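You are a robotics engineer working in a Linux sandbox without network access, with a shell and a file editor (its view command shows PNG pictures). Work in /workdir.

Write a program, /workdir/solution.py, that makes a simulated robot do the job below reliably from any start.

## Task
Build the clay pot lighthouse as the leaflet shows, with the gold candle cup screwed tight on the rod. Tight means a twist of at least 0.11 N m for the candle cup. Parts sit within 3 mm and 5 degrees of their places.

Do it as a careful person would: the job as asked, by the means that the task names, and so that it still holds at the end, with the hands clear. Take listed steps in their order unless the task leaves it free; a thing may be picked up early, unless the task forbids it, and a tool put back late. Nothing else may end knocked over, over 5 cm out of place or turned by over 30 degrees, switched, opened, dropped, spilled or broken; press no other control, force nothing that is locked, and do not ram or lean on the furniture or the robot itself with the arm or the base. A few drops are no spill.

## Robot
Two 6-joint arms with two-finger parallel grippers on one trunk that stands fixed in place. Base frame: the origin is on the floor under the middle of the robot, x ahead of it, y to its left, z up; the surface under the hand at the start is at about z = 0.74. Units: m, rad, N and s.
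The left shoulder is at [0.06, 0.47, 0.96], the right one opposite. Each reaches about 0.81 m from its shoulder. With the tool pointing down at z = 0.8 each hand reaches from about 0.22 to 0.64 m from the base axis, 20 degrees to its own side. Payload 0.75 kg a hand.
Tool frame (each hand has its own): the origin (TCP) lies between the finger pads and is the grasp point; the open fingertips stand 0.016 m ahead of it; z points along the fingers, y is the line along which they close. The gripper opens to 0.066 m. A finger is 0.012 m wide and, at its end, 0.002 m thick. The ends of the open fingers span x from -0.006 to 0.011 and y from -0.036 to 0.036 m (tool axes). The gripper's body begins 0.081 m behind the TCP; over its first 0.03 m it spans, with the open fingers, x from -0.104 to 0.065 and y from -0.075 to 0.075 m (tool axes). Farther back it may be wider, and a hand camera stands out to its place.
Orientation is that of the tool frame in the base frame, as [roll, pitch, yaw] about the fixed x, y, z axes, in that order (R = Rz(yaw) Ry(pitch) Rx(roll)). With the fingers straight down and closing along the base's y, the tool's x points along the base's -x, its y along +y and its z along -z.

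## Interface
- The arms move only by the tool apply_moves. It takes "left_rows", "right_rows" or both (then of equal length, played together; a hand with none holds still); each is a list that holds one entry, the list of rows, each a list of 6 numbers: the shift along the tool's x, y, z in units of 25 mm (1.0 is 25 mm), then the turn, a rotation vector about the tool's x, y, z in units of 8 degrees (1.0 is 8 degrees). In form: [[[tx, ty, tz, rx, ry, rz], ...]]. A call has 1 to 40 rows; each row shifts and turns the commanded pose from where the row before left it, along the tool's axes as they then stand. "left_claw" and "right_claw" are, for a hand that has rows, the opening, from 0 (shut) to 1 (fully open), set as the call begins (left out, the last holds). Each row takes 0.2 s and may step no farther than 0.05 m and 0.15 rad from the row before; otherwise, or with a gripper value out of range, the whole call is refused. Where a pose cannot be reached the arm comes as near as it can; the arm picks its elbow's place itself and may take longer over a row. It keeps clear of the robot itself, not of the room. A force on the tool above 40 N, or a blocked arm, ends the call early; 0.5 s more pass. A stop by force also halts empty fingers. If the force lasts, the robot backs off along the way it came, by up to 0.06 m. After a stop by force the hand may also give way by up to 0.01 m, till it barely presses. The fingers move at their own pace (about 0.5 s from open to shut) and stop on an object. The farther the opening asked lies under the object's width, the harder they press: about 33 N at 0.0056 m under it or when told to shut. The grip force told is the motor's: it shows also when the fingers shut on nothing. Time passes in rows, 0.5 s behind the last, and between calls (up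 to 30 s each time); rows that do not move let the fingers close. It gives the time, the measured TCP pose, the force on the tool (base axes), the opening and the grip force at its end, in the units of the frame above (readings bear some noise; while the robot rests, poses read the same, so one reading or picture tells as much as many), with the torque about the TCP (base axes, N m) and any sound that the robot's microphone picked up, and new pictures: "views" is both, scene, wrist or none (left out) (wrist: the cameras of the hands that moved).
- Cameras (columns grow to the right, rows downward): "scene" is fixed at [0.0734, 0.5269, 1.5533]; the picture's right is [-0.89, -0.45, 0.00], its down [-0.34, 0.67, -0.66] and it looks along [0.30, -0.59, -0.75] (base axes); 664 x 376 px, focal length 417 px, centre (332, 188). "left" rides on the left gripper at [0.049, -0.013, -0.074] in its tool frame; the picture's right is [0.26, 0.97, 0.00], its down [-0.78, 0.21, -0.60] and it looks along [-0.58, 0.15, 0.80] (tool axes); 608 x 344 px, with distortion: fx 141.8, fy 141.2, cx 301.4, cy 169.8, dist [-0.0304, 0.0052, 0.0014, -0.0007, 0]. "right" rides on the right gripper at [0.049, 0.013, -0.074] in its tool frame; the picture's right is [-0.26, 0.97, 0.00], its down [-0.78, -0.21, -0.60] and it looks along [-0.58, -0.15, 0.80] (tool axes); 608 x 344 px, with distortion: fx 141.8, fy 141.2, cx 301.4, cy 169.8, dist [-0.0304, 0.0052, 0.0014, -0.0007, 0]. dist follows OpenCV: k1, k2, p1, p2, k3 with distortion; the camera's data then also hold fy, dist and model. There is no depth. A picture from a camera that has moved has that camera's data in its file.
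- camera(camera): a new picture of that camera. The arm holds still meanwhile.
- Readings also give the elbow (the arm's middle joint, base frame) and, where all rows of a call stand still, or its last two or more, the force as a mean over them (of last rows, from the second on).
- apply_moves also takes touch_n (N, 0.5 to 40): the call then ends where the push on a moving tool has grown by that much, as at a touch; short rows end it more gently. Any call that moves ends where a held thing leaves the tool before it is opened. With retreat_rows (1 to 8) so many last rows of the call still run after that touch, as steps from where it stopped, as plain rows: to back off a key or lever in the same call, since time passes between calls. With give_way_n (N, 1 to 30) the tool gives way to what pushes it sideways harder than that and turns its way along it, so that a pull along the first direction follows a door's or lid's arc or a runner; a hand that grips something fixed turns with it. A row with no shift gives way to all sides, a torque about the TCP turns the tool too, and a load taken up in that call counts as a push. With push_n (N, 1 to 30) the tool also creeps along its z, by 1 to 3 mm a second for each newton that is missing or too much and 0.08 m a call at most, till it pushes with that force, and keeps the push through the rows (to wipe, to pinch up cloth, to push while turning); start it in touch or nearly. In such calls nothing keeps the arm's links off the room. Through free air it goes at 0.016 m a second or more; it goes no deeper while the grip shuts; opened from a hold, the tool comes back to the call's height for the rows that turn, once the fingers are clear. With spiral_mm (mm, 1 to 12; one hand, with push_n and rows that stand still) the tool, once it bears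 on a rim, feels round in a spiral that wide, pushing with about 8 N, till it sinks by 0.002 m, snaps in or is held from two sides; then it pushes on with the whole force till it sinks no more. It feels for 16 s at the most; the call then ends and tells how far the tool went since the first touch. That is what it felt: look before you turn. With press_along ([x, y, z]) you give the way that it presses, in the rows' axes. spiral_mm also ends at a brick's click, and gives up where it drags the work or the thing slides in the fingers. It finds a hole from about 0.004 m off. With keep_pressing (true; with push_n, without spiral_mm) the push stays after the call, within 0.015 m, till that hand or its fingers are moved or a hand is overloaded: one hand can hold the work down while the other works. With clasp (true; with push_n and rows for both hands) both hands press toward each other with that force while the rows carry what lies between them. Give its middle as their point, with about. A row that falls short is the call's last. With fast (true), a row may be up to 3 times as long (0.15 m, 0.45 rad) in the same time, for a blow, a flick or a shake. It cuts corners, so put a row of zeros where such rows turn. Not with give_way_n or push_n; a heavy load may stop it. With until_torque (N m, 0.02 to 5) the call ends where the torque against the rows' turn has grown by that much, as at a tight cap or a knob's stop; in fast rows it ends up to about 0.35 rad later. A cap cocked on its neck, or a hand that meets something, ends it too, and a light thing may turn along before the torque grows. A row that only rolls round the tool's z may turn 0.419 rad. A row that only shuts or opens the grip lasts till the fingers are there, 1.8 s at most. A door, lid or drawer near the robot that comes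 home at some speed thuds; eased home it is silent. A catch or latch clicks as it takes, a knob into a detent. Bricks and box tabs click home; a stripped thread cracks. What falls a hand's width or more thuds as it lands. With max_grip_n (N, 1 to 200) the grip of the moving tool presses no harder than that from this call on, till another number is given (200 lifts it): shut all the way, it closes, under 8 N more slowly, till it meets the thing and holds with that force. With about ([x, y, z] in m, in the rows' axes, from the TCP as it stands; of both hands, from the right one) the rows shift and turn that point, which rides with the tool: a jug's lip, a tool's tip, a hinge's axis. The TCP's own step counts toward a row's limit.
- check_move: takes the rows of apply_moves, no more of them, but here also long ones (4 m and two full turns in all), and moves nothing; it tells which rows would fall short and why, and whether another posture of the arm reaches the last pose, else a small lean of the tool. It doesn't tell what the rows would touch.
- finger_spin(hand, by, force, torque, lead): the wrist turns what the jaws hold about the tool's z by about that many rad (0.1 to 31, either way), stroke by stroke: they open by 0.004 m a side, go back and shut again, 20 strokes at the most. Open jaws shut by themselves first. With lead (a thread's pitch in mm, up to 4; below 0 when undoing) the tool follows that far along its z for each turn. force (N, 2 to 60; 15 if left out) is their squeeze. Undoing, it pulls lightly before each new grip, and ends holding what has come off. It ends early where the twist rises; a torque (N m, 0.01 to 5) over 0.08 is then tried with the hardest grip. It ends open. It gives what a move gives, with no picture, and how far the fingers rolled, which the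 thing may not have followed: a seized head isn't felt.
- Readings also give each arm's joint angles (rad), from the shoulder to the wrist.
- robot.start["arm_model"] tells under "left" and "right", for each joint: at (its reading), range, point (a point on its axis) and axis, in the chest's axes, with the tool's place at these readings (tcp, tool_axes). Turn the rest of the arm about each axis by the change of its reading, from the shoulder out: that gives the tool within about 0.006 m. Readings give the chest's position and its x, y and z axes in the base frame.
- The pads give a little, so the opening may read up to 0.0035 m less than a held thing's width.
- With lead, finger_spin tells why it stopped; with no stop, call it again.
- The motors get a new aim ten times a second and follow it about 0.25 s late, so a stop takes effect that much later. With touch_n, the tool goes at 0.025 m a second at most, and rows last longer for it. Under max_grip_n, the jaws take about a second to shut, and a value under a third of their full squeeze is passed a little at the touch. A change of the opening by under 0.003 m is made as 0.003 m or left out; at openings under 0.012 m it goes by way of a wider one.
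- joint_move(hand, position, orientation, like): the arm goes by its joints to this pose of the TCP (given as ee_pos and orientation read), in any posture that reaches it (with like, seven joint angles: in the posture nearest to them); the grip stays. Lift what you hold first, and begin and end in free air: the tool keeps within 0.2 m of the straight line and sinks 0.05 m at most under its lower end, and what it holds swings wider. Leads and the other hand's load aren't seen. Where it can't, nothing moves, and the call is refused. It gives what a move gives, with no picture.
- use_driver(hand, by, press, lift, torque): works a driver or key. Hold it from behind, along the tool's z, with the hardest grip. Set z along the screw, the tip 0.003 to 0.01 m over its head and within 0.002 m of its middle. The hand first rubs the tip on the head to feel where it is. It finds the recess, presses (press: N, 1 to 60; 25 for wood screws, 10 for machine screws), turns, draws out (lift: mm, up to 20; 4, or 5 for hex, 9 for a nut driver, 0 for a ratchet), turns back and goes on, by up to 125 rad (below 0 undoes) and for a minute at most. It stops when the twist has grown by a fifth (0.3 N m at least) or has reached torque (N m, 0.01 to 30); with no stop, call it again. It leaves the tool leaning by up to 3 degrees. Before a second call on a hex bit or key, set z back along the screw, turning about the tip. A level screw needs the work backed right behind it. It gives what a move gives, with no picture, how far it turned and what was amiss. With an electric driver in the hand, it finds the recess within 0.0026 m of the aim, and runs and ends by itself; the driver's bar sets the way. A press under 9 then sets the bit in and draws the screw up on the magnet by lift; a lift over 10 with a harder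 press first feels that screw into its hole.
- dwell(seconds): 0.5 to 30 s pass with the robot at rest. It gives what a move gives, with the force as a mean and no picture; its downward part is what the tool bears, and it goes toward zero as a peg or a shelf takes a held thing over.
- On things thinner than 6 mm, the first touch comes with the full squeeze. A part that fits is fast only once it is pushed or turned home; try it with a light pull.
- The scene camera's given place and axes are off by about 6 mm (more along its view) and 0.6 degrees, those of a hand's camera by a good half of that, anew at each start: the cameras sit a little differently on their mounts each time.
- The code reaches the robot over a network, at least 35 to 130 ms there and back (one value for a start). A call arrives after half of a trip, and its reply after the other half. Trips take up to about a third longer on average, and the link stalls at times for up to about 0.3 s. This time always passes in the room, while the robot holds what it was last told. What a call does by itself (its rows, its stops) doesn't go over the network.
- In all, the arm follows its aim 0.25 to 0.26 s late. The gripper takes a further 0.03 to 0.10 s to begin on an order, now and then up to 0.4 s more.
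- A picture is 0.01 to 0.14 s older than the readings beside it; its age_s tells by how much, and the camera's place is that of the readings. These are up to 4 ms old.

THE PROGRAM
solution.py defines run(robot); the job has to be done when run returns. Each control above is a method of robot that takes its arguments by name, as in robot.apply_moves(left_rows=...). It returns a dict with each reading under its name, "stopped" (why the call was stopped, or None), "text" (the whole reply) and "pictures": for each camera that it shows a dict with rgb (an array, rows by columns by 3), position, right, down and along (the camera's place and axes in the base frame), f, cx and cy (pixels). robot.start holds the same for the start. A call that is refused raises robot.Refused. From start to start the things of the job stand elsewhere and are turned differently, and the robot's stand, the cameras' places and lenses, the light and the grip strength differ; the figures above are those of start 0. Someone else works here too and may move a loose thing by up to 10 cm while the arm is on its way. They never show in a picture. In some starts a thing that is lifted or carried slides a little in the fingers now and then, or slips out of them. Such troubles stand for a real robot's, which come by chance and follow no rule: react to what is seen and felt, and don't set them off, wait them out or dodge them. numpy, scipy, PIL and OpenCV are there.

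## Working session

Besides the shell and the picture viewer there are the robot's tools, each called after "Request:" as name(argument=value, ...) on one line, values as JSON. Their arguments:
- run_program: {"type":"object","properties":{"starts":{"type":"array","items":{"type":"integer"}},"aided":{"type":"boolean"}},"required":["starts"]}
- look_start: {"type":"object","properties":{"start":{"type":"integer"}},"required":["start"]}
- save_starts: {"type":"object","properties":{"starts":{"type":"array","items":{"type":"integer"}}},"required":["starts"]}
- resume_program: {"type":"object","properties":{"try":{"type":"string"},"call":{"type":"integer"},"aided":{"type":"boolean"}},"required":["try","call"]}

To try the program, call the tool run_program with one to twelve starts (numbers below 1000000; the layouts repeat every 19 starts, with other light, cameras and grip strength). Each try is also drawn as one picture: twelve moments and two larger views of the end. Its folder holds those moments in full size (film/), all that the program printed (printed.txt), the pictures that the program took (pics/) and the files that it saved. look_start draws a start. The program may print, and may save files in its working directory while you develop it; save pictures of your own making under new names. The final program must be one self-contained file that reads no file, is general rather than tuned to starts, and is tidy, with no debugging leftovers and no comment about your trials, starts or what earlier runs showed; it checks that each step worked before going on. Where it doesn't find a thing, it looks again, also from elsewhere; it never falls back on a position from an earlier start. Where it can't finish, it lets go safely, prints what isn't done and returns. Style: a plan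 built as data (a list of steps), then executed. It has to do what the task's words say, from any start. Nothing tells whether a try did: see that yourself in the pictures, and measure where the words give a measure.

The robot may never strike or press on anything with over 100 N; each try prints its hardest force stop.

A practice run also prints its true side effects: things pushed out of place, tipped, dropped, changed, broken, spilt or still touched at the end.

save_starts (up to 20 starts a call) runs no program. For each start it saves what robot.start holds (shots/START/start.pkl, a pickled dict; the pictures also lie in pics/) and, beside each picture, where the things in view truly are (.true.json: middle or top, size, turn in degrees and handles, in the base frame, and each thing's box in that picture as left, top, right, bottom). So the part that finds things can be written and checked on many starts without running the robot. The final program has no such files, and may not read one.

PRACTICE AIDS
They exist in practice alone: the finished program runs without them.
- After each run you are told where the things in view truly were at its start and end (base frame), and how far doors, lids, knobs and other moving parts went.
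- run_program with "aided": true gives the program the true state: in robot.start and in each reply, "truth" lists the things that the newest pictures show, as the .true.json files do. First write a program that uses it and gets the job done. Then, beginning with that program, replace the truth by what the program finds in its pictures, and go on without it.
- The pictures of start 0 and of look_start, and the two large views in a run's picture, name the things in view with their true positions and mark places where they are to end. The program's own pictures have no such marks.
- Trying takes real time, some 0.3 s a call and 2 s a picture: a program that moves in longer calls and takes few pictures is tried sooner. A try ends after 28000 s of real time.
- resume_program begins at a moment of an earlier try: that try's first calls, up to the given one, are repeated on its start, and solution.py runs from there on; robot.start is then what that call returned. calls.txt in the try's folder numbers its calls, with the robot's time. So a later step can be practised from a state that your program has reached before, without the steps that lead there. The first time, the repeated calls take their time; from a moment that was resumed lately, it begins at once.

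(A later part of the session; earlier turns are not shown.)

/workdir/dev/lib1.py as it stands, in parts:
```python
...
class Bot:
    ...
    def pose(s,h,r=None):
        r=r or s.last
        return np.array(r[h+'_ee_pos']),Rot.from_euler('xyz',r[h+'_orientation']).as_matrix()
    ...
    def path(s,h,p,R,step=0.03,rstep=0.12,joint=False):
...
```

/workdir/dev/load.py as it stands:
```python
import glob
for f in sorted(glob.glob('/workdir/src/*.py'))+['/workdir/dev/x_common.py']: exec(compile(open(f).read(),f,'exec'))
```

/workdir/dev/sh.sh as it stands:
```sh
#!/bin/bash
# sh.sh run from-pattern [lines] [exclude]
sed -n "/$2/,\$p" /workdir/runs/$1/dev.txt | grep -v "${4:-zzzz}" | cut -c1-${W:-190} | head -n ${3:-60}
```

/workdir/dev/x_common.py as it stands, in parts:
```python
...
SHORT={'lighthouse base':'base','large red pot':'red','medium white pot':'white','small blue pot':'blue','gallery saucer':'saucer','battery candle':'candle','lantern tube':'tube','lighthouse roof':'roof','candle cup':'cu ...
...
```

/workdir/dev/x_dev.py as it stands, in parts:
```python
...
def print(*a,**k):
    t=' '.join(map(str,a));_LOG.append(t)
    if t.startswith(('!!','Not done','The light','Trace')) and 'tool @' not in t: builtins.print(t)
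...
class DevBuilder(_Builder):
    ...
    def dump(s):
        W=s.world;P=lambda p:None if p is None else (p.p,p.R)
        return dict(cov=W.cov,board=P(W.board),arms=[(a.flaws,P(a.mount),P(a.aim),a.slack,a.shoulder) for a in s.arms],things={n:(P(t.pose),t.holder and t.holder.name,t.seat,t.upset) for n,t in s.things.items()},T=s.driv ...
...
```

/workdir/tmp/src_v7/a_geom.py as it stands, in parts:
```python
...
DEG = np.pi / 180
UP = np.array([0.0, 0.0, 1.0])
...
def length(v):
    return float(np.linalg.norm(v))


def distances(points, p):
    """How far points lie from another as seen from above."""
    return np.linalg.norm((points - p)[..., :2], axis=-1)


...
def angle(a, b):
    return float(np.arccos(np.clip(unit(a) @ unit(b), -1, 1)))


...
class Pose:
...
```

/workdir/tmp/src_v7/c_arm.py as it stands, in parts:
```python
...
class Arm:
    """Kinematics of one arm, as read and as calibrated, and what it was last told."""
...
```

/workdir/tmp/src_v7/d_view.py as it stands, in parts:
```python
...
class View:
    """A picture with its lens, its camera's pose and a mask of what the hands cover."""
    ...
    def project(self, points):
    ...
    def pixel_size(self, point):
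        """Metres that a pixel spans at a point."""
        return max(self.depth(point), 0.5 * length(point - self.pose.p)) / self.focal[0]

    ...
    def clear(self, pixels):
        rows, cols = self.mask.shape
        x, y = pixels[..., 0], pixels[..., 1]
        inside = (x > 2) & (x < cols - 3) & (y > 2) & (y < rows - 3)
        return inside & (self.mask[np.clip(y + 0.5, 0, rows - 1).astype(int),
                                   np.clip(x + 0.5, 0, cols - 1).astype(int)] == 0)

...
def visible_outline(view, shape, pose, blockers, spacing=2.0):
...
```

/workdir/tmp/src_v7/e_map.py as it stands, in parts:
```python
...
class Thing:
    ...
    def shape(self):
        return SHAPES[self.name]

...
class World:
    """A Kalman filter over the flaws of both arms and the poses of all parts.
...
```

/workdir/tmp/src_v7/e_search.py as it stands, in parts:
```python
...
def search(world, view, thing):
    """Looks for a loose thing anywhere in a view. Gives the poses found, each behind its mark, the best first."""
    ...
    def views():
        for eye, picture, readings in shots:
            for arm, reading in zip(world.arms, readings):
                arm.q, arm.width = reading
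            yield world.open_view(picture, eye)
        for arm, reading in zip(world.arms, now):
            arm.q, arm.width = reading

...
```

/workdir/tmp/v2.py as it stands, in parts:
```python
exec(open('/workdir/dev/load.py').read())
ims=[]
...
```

View /workdir/tmp/a.png

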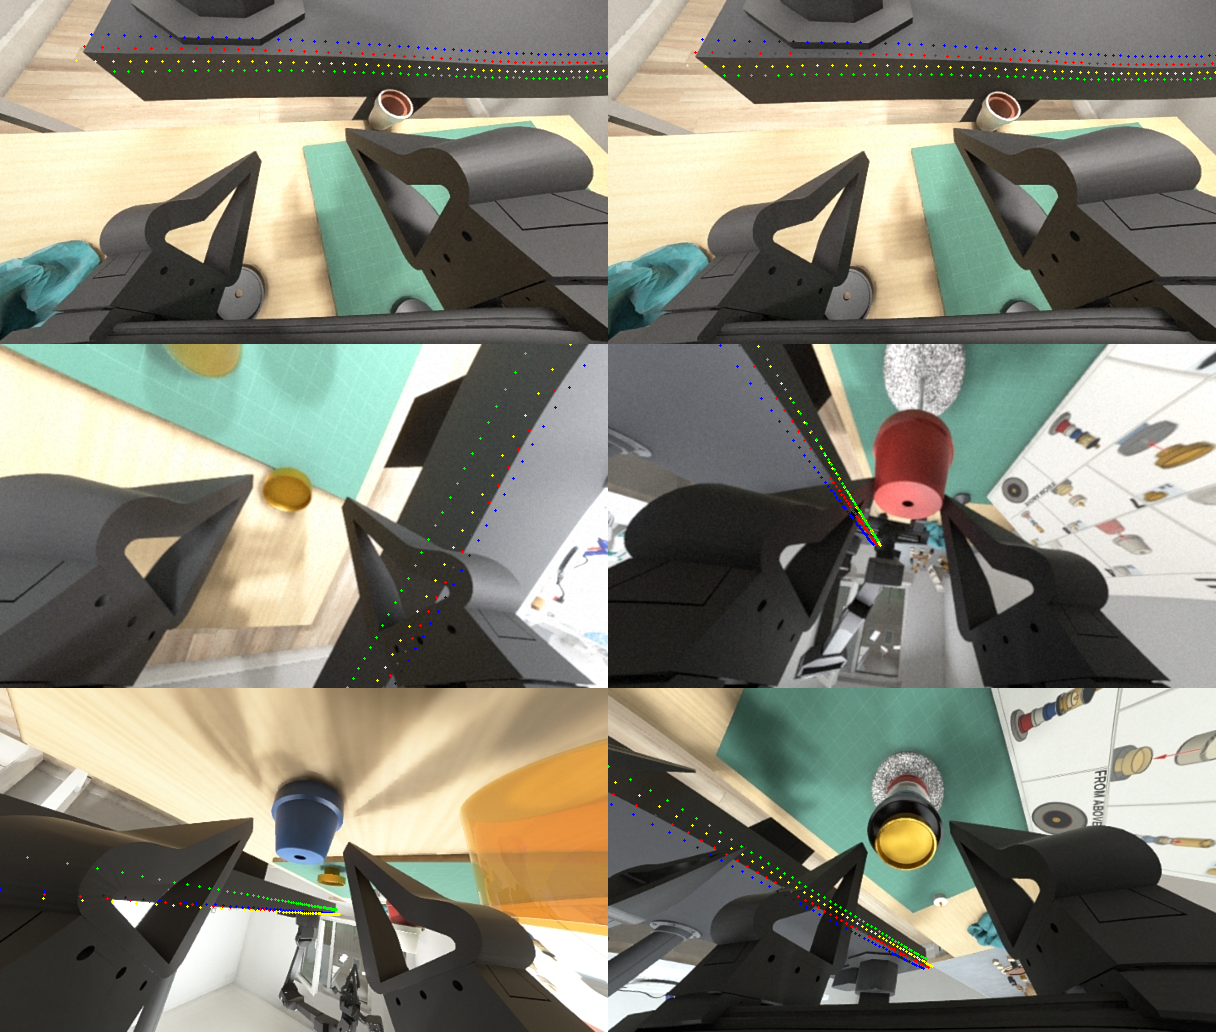

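```bash
cd /workdir; for a in "033_start64:drop cup:26" "033_start68:drop saucer:26" "033_start66:drop saucer:24" "033_start59:drop saucer:22" "033_start75:drop cup:24"; do IFS=: read r p n <<< "$a"; echo "#### $r"; W=125 dev/sh.sh $r "$p" $n "trim\|vs base\|Could not\|is_seated\|left the tool"; done
```

```text
#### 033_start64
!! drop cup from [0.318 0.009 0.954] at 10/15 base [0.398 0.063] -> [0.316, 0.011, 0.76] tilt 0
== 6 start the cup on the rod @242 t=365.9
   look 245 watch l:blu+0.97 l:sau+0.97 l:cup-0.41 l:roo+0.84 l:can+0.97 l:tub+0.93 l:whi+1.00 l:red+1.00 l:bas+0.89
  seated False cup [-3.4 -2.5 -3.8] tilt 1.1 upset False [-80.0 -55.0 -70.0] 0
   look 252 watch r:blu+1.00 r:sau+0.87 r:cup-0.32+0.89 r:can+0.97 r:tub+0.92 r:whi+1.00 r:red+1.00 r:bas+0.96
  seated False cup [0.3 0.2 0.0] tilt 0.2 upset True [-80.0 -55.0 -70.0] 0
  pick cup left lean 10 turn 0 score 1.96 @254
   look 259 approach l:roo+0.97 l:cup+0.93 l:sau+0.83 l:tub+1.00 l:bas+0.86 l:can+1.00 l:red+0.94 l:whi+1.00 l:blu+1.00
   look 263 pick l:cup-0.16 l:roo+0.89 l:bas+0.77 l:red+1.00 l:whi+0.90 l:sau+0.88 l:tub+0.92 l:blu+0.94
  pick cup left lean 10 turn 0 score 1.94 @264
   look 267 approach l:cup-0.36+0.96 l:roo+0.82 l:bas+0.85 l:whi+0.91 l:red+0.94 l:sau+1.00 l:tub+0.87 l:blu+1.00
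   look 271 pick l:cup-0.43 l:roo+0.91 l:bas+0.76 l:whi+0.98 l:red+0.95 l:sau+0.91 l:blu+0.97 l:tub+0.86
  pick cup left lean 10 turn 0 score 1.92 @272
   look 275 approach l:cup+0.88 l:roo+0.88 l:bas-0.73+0.79 l:whi+0.94 l:red+0.97 l:blu+1.00 l:sau- l:tub+0.80
   look 279 pick l:cup-0.45 l:roo+0.89 l:bas+0.69 l:whi+1.00 l:red+0.98 l:blu+0.97 l:sau+0.88 l:tub+0.89
  pick cup left lean 10 turn 0 score 1.93 @280
   look 283 approach l:cup+0.83 l:roo+0.83 l:bas+0.80 l:whi+0.92 l:red+0.95 l:blu+1.00 l:tub+0.90 l:sau-
   look 288 pick l:cup-0.44 l:roo+0.91 l:bas+0.71 l:whi+0.95 l:red+0.98 l:blu+0.95 l:sau+0.88 l:tub+0.89
  pick cup left lean 10 turn 0 score 1.93 @289
   look 292 approach l:cup+0.82 l:roo+0.83 l:bas+0.79 l:whi+0.89 l:red+0.95 l:blu+1.00 l:tub+0.81 l:sau+1.00
   look 295 pick l:cup-0.44 l:roo+0.86 l:bas+0.72 l:whi+0.93 l:red+0.98 l:blu+0.97 l:sau+0.84 l:tub+0.86
  pick cup left lean 10 turn 0 score 1.93 @296
   look 299 approach l:cup+0.78 l:roo+0.87 l:bas+0.78 l:whi+0.95 l:red+0.92 l:blu+1.00 l:tub+0.81 l:sau+1.00
   look 304 pick l:cup-0.45 l:roo+0.91 l:bas+0.75 l:whi+0.95 l:red+0.98 l:blu+0.97 l:sau+0.83 l:tub+0.86
  pick cup left lean 10 turn 0 score 1.93 @305
   look 308 approach l:cup+0.81 l:roo+0.88 l:bas+0.76 l:whi+0.86 l:red+0.95 l:blu+1.00 l:tub+0.81 l:sau+1.00
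#### 033_start68
!! drop saucer from [0.337 0.006 0.958] at 18/25 base [0.368 0.058] -> [0.319, 0.0, 0.766] tilt 22
== 5 put on the saucer @207 t=326.4
   look 212 watch l:blu+0.99 l:sau-0.00+0.93 l:red+1.00 l:bas+0.86 l:whi+0.98 l:roo-
  seated False saucer [0.1 -0.0 -0.0] tilt 0.1 upset True [-47.0 -62.0 -64.0] 22
   look 219 watch r:blu+0.92 r:sau-0.21 r:roo+0.82 r:whi+1.00 r:red+1.00 r:bas+0.79
  seated False saucer [-0.1 -0.2 0.0] tilt 0.1 upset True [-47.0 -62.0 -64.0] 22
  pick saucer left lean 5 turn 0 score 1.91 @221
   look 226 approach l:roo+0.93 l:sau-0.36+1.00 l:bas+0.80 l:blu+0.90 l:whi+0.97 l:red+0.90
!! put on the saucer: the saucer cannot be reached @226
   look 231 recover l:roo+0.87 l:blu+0.95 l:bas+0.73 l:whi+0.97 l:red+0.90 r:can+0.64 r:roo-
== 5 put on the saucer @231 t=376.9
  pick saucer right lean 30 turn -15 score 1.11 @231
   look 236 approach r:blu+0.97 r:sau-0.40+0.77 r:roo+0.62 r:whi+0.96 r:red+1.00 r:bas+0.87
  pick saucer left lean 25 turn -24 score 0.96 @236
   look 241 approach l:sau+0.78 l:can+0.89 l:blu+0.95 l:whi+0.94 l:red+0.99 l:bas+0.75
  pick saucer left lean 0 turn -50 score 1.33 @241
   look 244 approach l:sau+0.82 l:can+0.85 l:roo+0.82 l:red+0.92 l:whi+0.93 l:bas+0.78
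  pick saucer right lean 20 turn -30 score 1.15 @244
   look 249 approach r:blu+0.91 r:sau+0.69 r:red+0.98 r:bas+0.80 r:whi+0.98 r:roo+0.61
  pick saucer left lean 0 turn -70 score 1.10 @249
   look 254 approach l:sau+0.87 l:roo+0.87 l:whi+0.93 l:bas+0.89 l:red+0.92
  pick saucer right lean 20 turn -15 score 1.16 @254
   look 259 approach r:blu+0.95 r:sau+0.91 r:roo+0.64 r:whi+0.93 r:red+1.00 r:bas+0.85
  pick saucer left lean 10 turn -60 score 0.97 @259
   look 264 approach l:sau+0.88 l:roo+0.88 l:whi+0.91 l:red+0.97 l:bas+0.86 l:can-
  pick saucer right lean 20 turn -15 score 1.10 @264
#### 033_start66
!! drop saucer from [ 0.41  -0.154  0.958] at 9/15 base [ 0.456 -0.112] -> [0.406, -0.17, 0.765] tilt 21
== 5 put on the saucer @262 t=389.5
   look 267 watch l:blu+0.96 l:sau-0.00 l:tub+0.95 l:bas+0.70 l:whi+0.88 l:red+1.00 l:roo+0.86
  seated False saucer [0.1 0.2 0.0] tilt 0.1 upset True [-53.0 -58.0 -65.0] 21
   look 274 watch r:sau-0.54+0.89 r:tub+0.96 r:roo+0.97 r:blu+0.96 r:red+0.97 r:whi+0.95 r:can+0.95 r:bas+0.92
  seated False saucer [0.3 0.3 0.0] tilt 0.1 upset True [-53.0 -58.0 -65.0] 21
  pick saucer right lean 5 turn 0 score 1.91 @276
   look 279 approach r:sau-0.52+1.00 r:roo+1.00 r:tub+1.00 r:can+0.73 r:bas+0.88 r:red+0.94
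  pick saucer right lean 36 turn 30 score 0.54 @279
   look 282 approach r:whi+0.94 r:blu+0.95 r:sau-0.46+0.76 r:tub+0.88 r:red+0.99 r:bas+0.93 r:can+1.00
!! put on the saucer: the saucer cannot be reached @282
   look 288 recover l:cup+0.89 r:blu+0.99 r:tub+0.92 r:roo+0.98 r:whi+0.93 r:red+1.00 r:bas+0.82 r:can+1.00
== 5 put on the saucer @288 t=451.1
!! put on the saucer: the saucer cannot be reached @288
   look 293 recover l:cup+0.91 r:blu+0.97 r:tub+0.92 r:roo+0.99 r:bas+0.78 r:whi+1.00 r:red+1.00 r:can+1.00
Not done: put on the saucer; start the cup on the rod; screw the cup tight; put the candle in the cup; put the tube over the 
#### 033_start59
!! drop saucer from [ 0.442 -0.168  0.892] at 4/15 base [ 0.415 -0.073] -> [0.441, -0.168, 0.755] tilt 0
== 5 put on the saucer @221 t=335.8
   look 226 watch l:blu+0.92 l:sau-0.00 l:bas+0.83 l:red+1.00 l:whi+0.92 l:tub+0.95
  seated False saucer [0.3 0.3 -0.0] tilt 0.1 upset True [27.0 -95.0 -75.0] 0
   look 233 watch r:sau-0.35+0.96 r:blu+0.93 r:red+1.00 r:whi+0.98 r:bas+0.94 r:tub+1.00
  seated False saucer [0.0 -0.5 -0.0] tilt 0.1 upset True [27.0 -95.0 -75.0] 0
!! put on the saucer: the saucer cannot be reached @235
   look 240 recover l:cup+0.71 l:tub-0.95+0.97 r:blu+0.94 r:red+1.00 r:bas+0.85 r:whi+0.97 r:tub+1.00
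== 5 put on the saucer @240 t=372.4
  pick saucer right lean 15 turn 30 score 1.83 @240
   look 243 approach r:sau+0.87 r:bas+0.82 r:blu+0.92 r:whi+0.95 r:red+1.00
   look 246 pick r:sau+0.64 r:whi+0.89 r:red+1.00 r:bas+0.91 r:blu+0.95
   look 249 pick r:sau+0.60
   look 253 check_hold r:sau+1.00 r:blu+0.92 r:whi+0.95 r:bas+0.86
   look 258 watch l:blu+0.91 l:sau+0.91 l:bas+0.91 l:whi+0.98 l:red+0.93
   look 259 check_hold r:sau+0.96 r:bas+0.90 r:tub+0.98 r:blu+0.98 r:red+0.85 r:whi+0.94 l:blu+0.91 l:sau+0.91 l:bas+0.88 l:w
   look 261 check_hold r:sau+0.97 r:bas+0.90 r:blu+1.00 r:red+0.88 r:whi+0.96 l:blu+0.93 l:bas+0.88 l:sau+0.90 l:whi+0.98 l:r
   look 264 check_hold r:sau+1.00 r:bas+0.91 r:red+0.92 r:blu+1.00 r:whi+0.94 l:blu+0.88 l:bas+0.92 l:whi+0.98 l:red+0.98 l:s
   look 268 check_hold r:sau+0.99 r:bas+0.84 r:blu+1.00 r:red+0.83 r:whi+0.94 l:blu+0.88 l:bas+0.83 l:whi+0.98 l:red+0.95 l:s
   dip True moved [-0.1 -0.1 -15.8] left -1.1 @273
   look 274 check_hold r:sau+0.94 r:bas+0.89 r:whi+0.95 r:red+0.86 r:blu+0.98 l:blu+0.85 l:whi+0.98 l:red+0.97 l:sau+0.84 l:b
   dip True moved [0.0 0.0 0.0] left -0.3 @275
#### 033_start75
!! drop cup from [0.33  0.108 0.96 ] at 19/24 base [0.367 0.061] -> [0.206, 0.275, 0.751] tilt 180
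== 6 start the cup on the rod @306 t=458.4
   look 309 watch l:blu+1.00 l:sau+0.96 l:cup-0.23 l:tub+1.00 l:can+0.88 l:red+1.00 l:bas+0.91 l:whi+0.98
  seated False cup [-0.2 -0.1 -0.0] tilt 0.1 upset True [-157.0 211.0 -79.0] 180
   look 316 watch r:blu+0.95 r:sau+0.93 r:cup-0.21 r:whi+1.00 r:red+1.00 r:bas+0.89
  seated False cup [0.2 -0.2 0.0] tilt 0.1 upset True [-157.0 211.0 -79.0] 180
  pick cup left lean 10 turn 0 score 1.95 @318
   look 323 approach l:cup+0.86 l:can+0.70 l:tub+0.98 l:bas+0.85 l:red+1.00 l:whi+0.77 l:blu+1.00 l:sau+1.00
   look 326 pick l:cup-0.35 l:roo+0.83 l:can+0.83 l:tub+0.97 l:bas+0.73 l:red+0.81 l:whi+0.87 l:blu+0.90 l:sau+0.78
  pick cup left lean 10 turn 0 score 1.95 @327
   look 330 approach l:cup+0.91 l:can+0.67 l:tub+1.00 l:bas+0.87 l:red+0.82 l:whi+0.84 l:sau+1.00 l:blu+1.00
   look 334 pick l:cup-0.40 l:roo+0.85 l:can+0.81 l:tub+0.94 l:bas+0.77 l:red+0.81 l:whi+0.84 l:blu+1.00 l:sau+0.82
  pick cup left lean 10 turn 0 score 1.95 @335
   look 338 approach l:cup+0.93 l:can+0.83 l:tub+0.98 l:bas+0.88 l:sau+1.00 l:red+0.84 l:whi+0.84 l:blu+0.91
   look 341 pick l:cup-0.39 l:roo+0.85 l:can+0.89 l:tub+0.99 l:bas+0.76 l:red+0.77 l:whi+0.67 l:blu+0.91 l:sau+0.88
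  pick cup left lean 10 turn 0 score 1.95 @342
   look 345 approach l:cup+0.94 l:bas+0.85 l:can+0.81 l:tub+0.97 l:red+0.91 l:sau+1.00 l:whi+0.84 l:blu+0.96
   look 349 pick l:cup-0.44 l:roo+0.82 l:can+0.83 l:tub+0.99 l:bas+0.77 l:red+0.79 l:whi+0.72 l:blu+1.00 l:sau+0.86
  pick cup left lean 10 turn 0 score 1.95 @350
   look 353 approach l:cup+0.94 l:can+0.77 l:tub+0.98 l:bas+0.81 l:sau+1.00 l:red+0.88 l:whi+0.85 l:blu+0.96
   look 359 pick l:cup-0.37 l:roo+0.82 l:can+0.89 l:tub+0.94 l:bas+0.71 l:red+0.79 l:whi+0.79 l:blu+1.00 l:sau+0.83
  pick cup left lean 10 turn 0 score 1.95 @360
   look 363 approach l:cup+0.91 l:can+0.74 l:tub+0.98 l:bas+0.81 l:sau+1.00 l:red+0.82 l:whi+0.85 l:blu+0.96
   look 366 pick l:cup-0.36 l:roo+0.79 l:can+0.83 l:tub+0.96 l:bas+0.80 l:red+0.77 l:whi+0.77 l:blu+1.00 l:sau+0.81
```

```bash
cd /workdir; cat > dev/mkodd.py <<'EOF'
# collects logged views of dropped parts at rest -> tmp/odd.pkl ; usage: mkodd.py run...
exec(open('/workdir/dev/load.py').read())
import sys,re,glob,os
out=pickle.load(open('tmp/odd.pkl','rb')) if os.path.exists('tmp/odd.pkl') else []
for d in sorted(sum([glob.glob(f'runs/{r}_*') for r in sys.argv[1:]],[])):
    L=pickle.load(open(d+'/log.pkl','rb'));R=pickle.load(open(d+'/views.pkl','rb'));S=pickle.load(open(d+'/states.pkl','rb'))
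    board=pickle.loads(S[max(S)][1])['board'];txt=open(d+'/dev.txt').read();T={};Ts=[]
    for k,kw,r in L:
        for t in r.get('truth',[]) or []:
            if t['name'] in SHORT:T[SHORT[t['name']]]=t
        Ts.append(dict(T))
    for m in re.finditer(r'!! drop (\w+) .*?\n.*?@(\d+)',txt):
        name,c0=m[1],int(m[2]);t0=Ts[min(c0+8,len(Ts)-1)][name];P=np.array(t0['centre']);got=[]
        for n,side,_,cam,poses,mask in R:
            t=Ts[n][name];cam=Pose(*cam)
            if n<=c0 or length(P-t['centre'])>.004 or angle(P-cam.p,cam.axis)>58*DEG or length(P-cam.p)>.4 or 'base' not in poses: continue
            if any(length(cam.p-g)<.04 for g in got) or len(got)>=5: continue
            pic=L[n][2]['pictures'][side];v=View(pic,cam);v.mask=np.unpackbits(mask).reshape(v.mask.shape)
            if not v.clear(v.project(P)): continue
            got.append(cam.p);out.append((d[5:],n,side,name,t,pic,(cam.p,cam.R),poses,mask,board))
    del L
pickle.dump(out,open('tmp/odd.pkl','wb'));print(len(out))
EOF
cat > dev/t_odd.py <<'EOF'
# search benchmark on dropped parts. usage: t_odd.py [filter] [patch]
exec(open('/workdir/dev/load.py').read())
import sys
S=pickle.load(open('tmp/odd.pkl','rb'));flt=sys.argv[1] if len(sys.argv)>1 else ''
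if len(sys.argv)>2: exec(sys.argv[2])
start=pickle.load(open('shots/1/start.pkl','rb'));ims=[];last=None
for run,n,side,name,t,pic,cam,poses,mask,board in S:
    if not eval(flt or '1'): continue
    W=World([Arm(a,start) for a in('left','right')]);W.board=Pose(*board)
    for k,p in poses.items():
        if k!=name:
            W.things[k].pose=Pose(*p)
            if k!='base' and distances(p[0],poses['base'][0])<.01:W.things[k].seat=p[0][2]-poses['base'][0][2]
    th=W.things[name];th.upset=True
    v=View(pic,Pose(*cam));v.mask=np.unpackbits(mask).reshape(v.mask.shape);v.arm=W.arms[0]
    f=search(W,v,th);P=np.array(t['centre'])
    if (run,name)!=last:print(f'\n{run} {name} tilt {t["tilt"]} base {distances(P,W.base.pose.p)*1e3:.0f} z {P[2]}:',end='');last=(run,name)
    def err(p):
        b=p(th.shape.body);return length((b.min(0)+b.max(0))/2-P)*1e3
    print(f' | {n}{side[0]}',*(['%.2f t%.0f e%.0f'%(f[0][0],angle(f[0][1].axis,UP)/DEG,err(f[0][1]))] if f else ['-']),end='')
    c=v.project(P);h=int(.055/v.pixel_size(P));im=cv2.getRectSubPix(v.raw[:,:,::-1].astype('u1'),(2*h,2*h),tuple(c));k=150/(2*h);im=cv2.resize(im,(150,150),interpolation=cv2.INTER_CUBIC)
    if f:
        for q in ((v.project(visible_outline(v,th.shape,f[0][1],[],5)[0])-c)*k+75):cv2.circle(im,(int(q[0]),int(q[1])),0,(255,0,255),-1)
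    cv2.putText(im,f'{run[-2:]} {n}{side[0]} t{t["tilt"]}',(2,12),0,.42,(0,0,255),1);ims.append(im)
ims=ims[:48]
while len(ims)%8:ims.append(ims[0]*0)
cv2.imwrite('tmp/a.png',np.vstack([np.hstack(ims[i:i+8]) for i in range(0,len(ims),8)]))
EOF
export OMP_NUM_THREADS=1; rm -f tmp/odd.pkl; python3 dev/mkodd.py 032 033; time python3 dev/t_odd.py "t['tilt']>5 or name in('saucer','cup')"; python3 dev/t_odd.py "name=='saucer'" >/dev/null
```

```text
109

032_start57 red tilt 102 base 134 z 0.777: | 99l 1.44 t107 e5
032_start67 white tilt 180 base 287 z 0.764: | 300r - | 370r -
032_start69 red tilt 40 base 1 z 0.881: | 54l 1.50 t40 e8 | 61r - | 66r - | 69r 1.63 t41 e7 | 82r -
032_start69 white tilt 106 base 228 z 0.774: | 174r 1.68 t106 e8 | 189r 1.63 t107 e8
032_start69 saucer tilt 22 base 75 z 0.766: | 319l 1.20 t21 e2 | 326r 1.40 t20 e8 | 331r 1.74 t13 e9 | 334r 1.51 t24 e7 | 340r 1.41 t24 e3
032_start69 cup tilt 27 base 16 z 0.916: | 404l 1.53 t40 e3 | 411r 1.44 t27 e6 | 416r 1.61 t14 e4 | 419r 1.32 t23 e4 | 423r 1.61 t26 e4
032_start69 tube tilt 90 base 192 z 0.775: | 872r - | 882l 1.66 t88 e2 | 890l 1.75 t90 e1
033_start59 saucer tilt 0 base 98 z 0.755: | 226l 1.33 t1 e1 | 233r 1.54 t0 e2 | 243r - | 246r 1.32 t0 e1
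033_start59 cup tilt 0 base 4 z 0.918: | 332l 1.69 t0 e4 | 341l 1.68 t1 e7 | 342r 1.47 t10 e4 | 348r 1.46 t7 e4 | 377r 1.57 t2 e4
033_start59 candle tilt 90 base 120 z 0.768: | 610l 1.33 t86 e11 | 611r 1.60 t96 e8 | 617r 1.56 t93 e8 | 622r 1.52 t89 e8 | 630r 1.53 t88 e9
033_start61 saucer tilt 180 base 91 z 0.755: | 197l - | 204r 1.55 t0 e10 | 209r 1.63 t15 e10
033_start64 saucer tilt 0 base 6 z 0.903: | 215l - | 252r - | 259l - | 263l - | 275l -
033_start64 cup tilt 0 base 97 z 0.76: | 245l - | 252r 1.59 t1 e4 | 259l - | 263l - | 275l -
033_start66 saucer tilt 21 base 76 z 0.765: | 267l - | 268r 1.21 t34 e6 | 274r 1.55 t20 e8 | 279r 1.68 t5 e8 | 282r 1.42 t18 e3
033_start68 saucer tilt 22 base 76 z 0.766: | 212l 1.42 t22 e4 | 219r 1.34 t23 e7 | 226l 1.67 t11 e9 | 236r 1.44 t28 e9 | 241l 1.53 t17 e13
033_start70 saucer tilt 153 base 60 z 0.768: | 204l 1.32 t26 e2 | 211r 1.27 t25 e2 | 218l 1.59 t12 e5
033_start72 saucer tilt 0 base 208 z 0.755: | 207r 1.59 t6 e9 | 210r 1.63 t1 e4 | 215r 1.48 t1 e5
033_start72 cup tilt 0 base 86 z 0.76: | 274l 1.64 t14 e7 | 277l 1.70 t1 e4 | 280l 1.65 t1 e4
033_start75 saucer tilt 0 base 396 z 0.746: | 235r 1.81 t3 e5 | 238r 1.73 t0 e5 | 244r 1.45 t0 e5
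real	0m20.686s
user	0m20.489s
sys	0m0.243s
```

View /workdir/tmp/a.png

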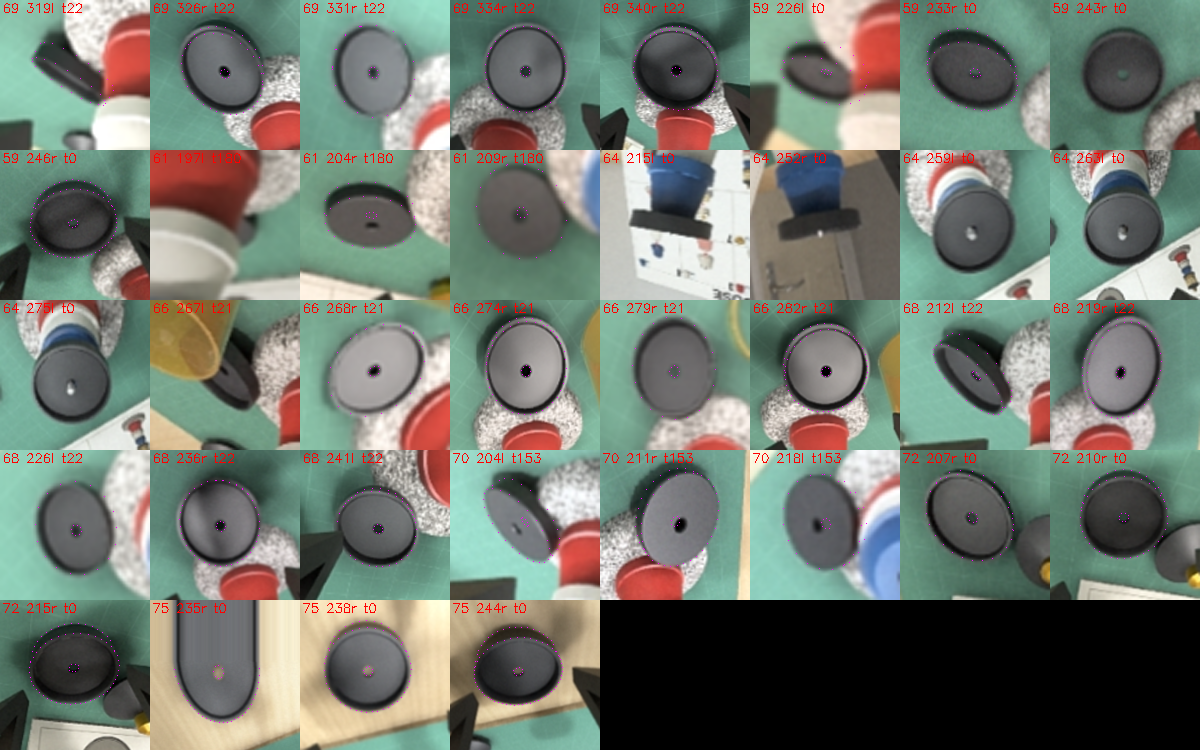

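```bash
cd /workdir && cat dev/mk.sh && dev/mk.sh && wc -l solution.py src/*.py && diff solution.py tmp/solution_v7.py
```

```text
#!/bin/bash
# usage: mk.sh extra files -> solution.py
cd /workdir; cat src/*.py "$@" > solution.py; python3 -m py_compile solution.py && wc -l solution.py
2149 solution.py
  2149 solution.py
   114 src/a_geom.py
   108 src/b_parts.py
   153 src/c_arm.py
   249 src/d_view.py
   273 src/e_map.py
   240 src/e_search.py
   136 src/f_move.py
   123 src/g_room.py
   183 src/h_plan.py
   527 src/i_build.py
    43 src/j_run.py
  4298 total
2019c2019
<         more and more, so that the base keeps its hold on the board. Gives the twist that the cup has borne."""
---
>         more and more, so that the base keeps its hold on the board. Tells whether the cup is tight."""
2040,2042c2040
<         if np.mean(twists[-2:]) >= FULL_TWIST:
<             return np.mean(twists[-2:])
<         return np.mean(twists[-4:]) if bites >= 8 else 0
---
>         return np.mean(twists[-2:]) >= FULL_TWIST or bites >= 8 and np.mean(twists[-4:]) > TIGHT_TWIST
2057,2059c2055,2056
<             twist = self.stroke(arm, cup, (fit.seat + 16.5) * MM)
<             down = self.turned > 5 * 2 * np.pi or cup.pose.p[2] < world.base.point((fit.seat + 2.5) * MM)[2]
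<             if down and twist > TIGHT_TWIST:
---
>             if self.stroke(arm, cup, (fit.seat + 16.5) * MM) and (
>                     self.turned > 5 * 2 * np.pi or cup.pose.p[2] < world.base.point((fit.seat + 2.5) * MM)[2]):
2066d2062
<         print(f"The cup is tight, the wrist reads {twist:.2f} N m.")
```

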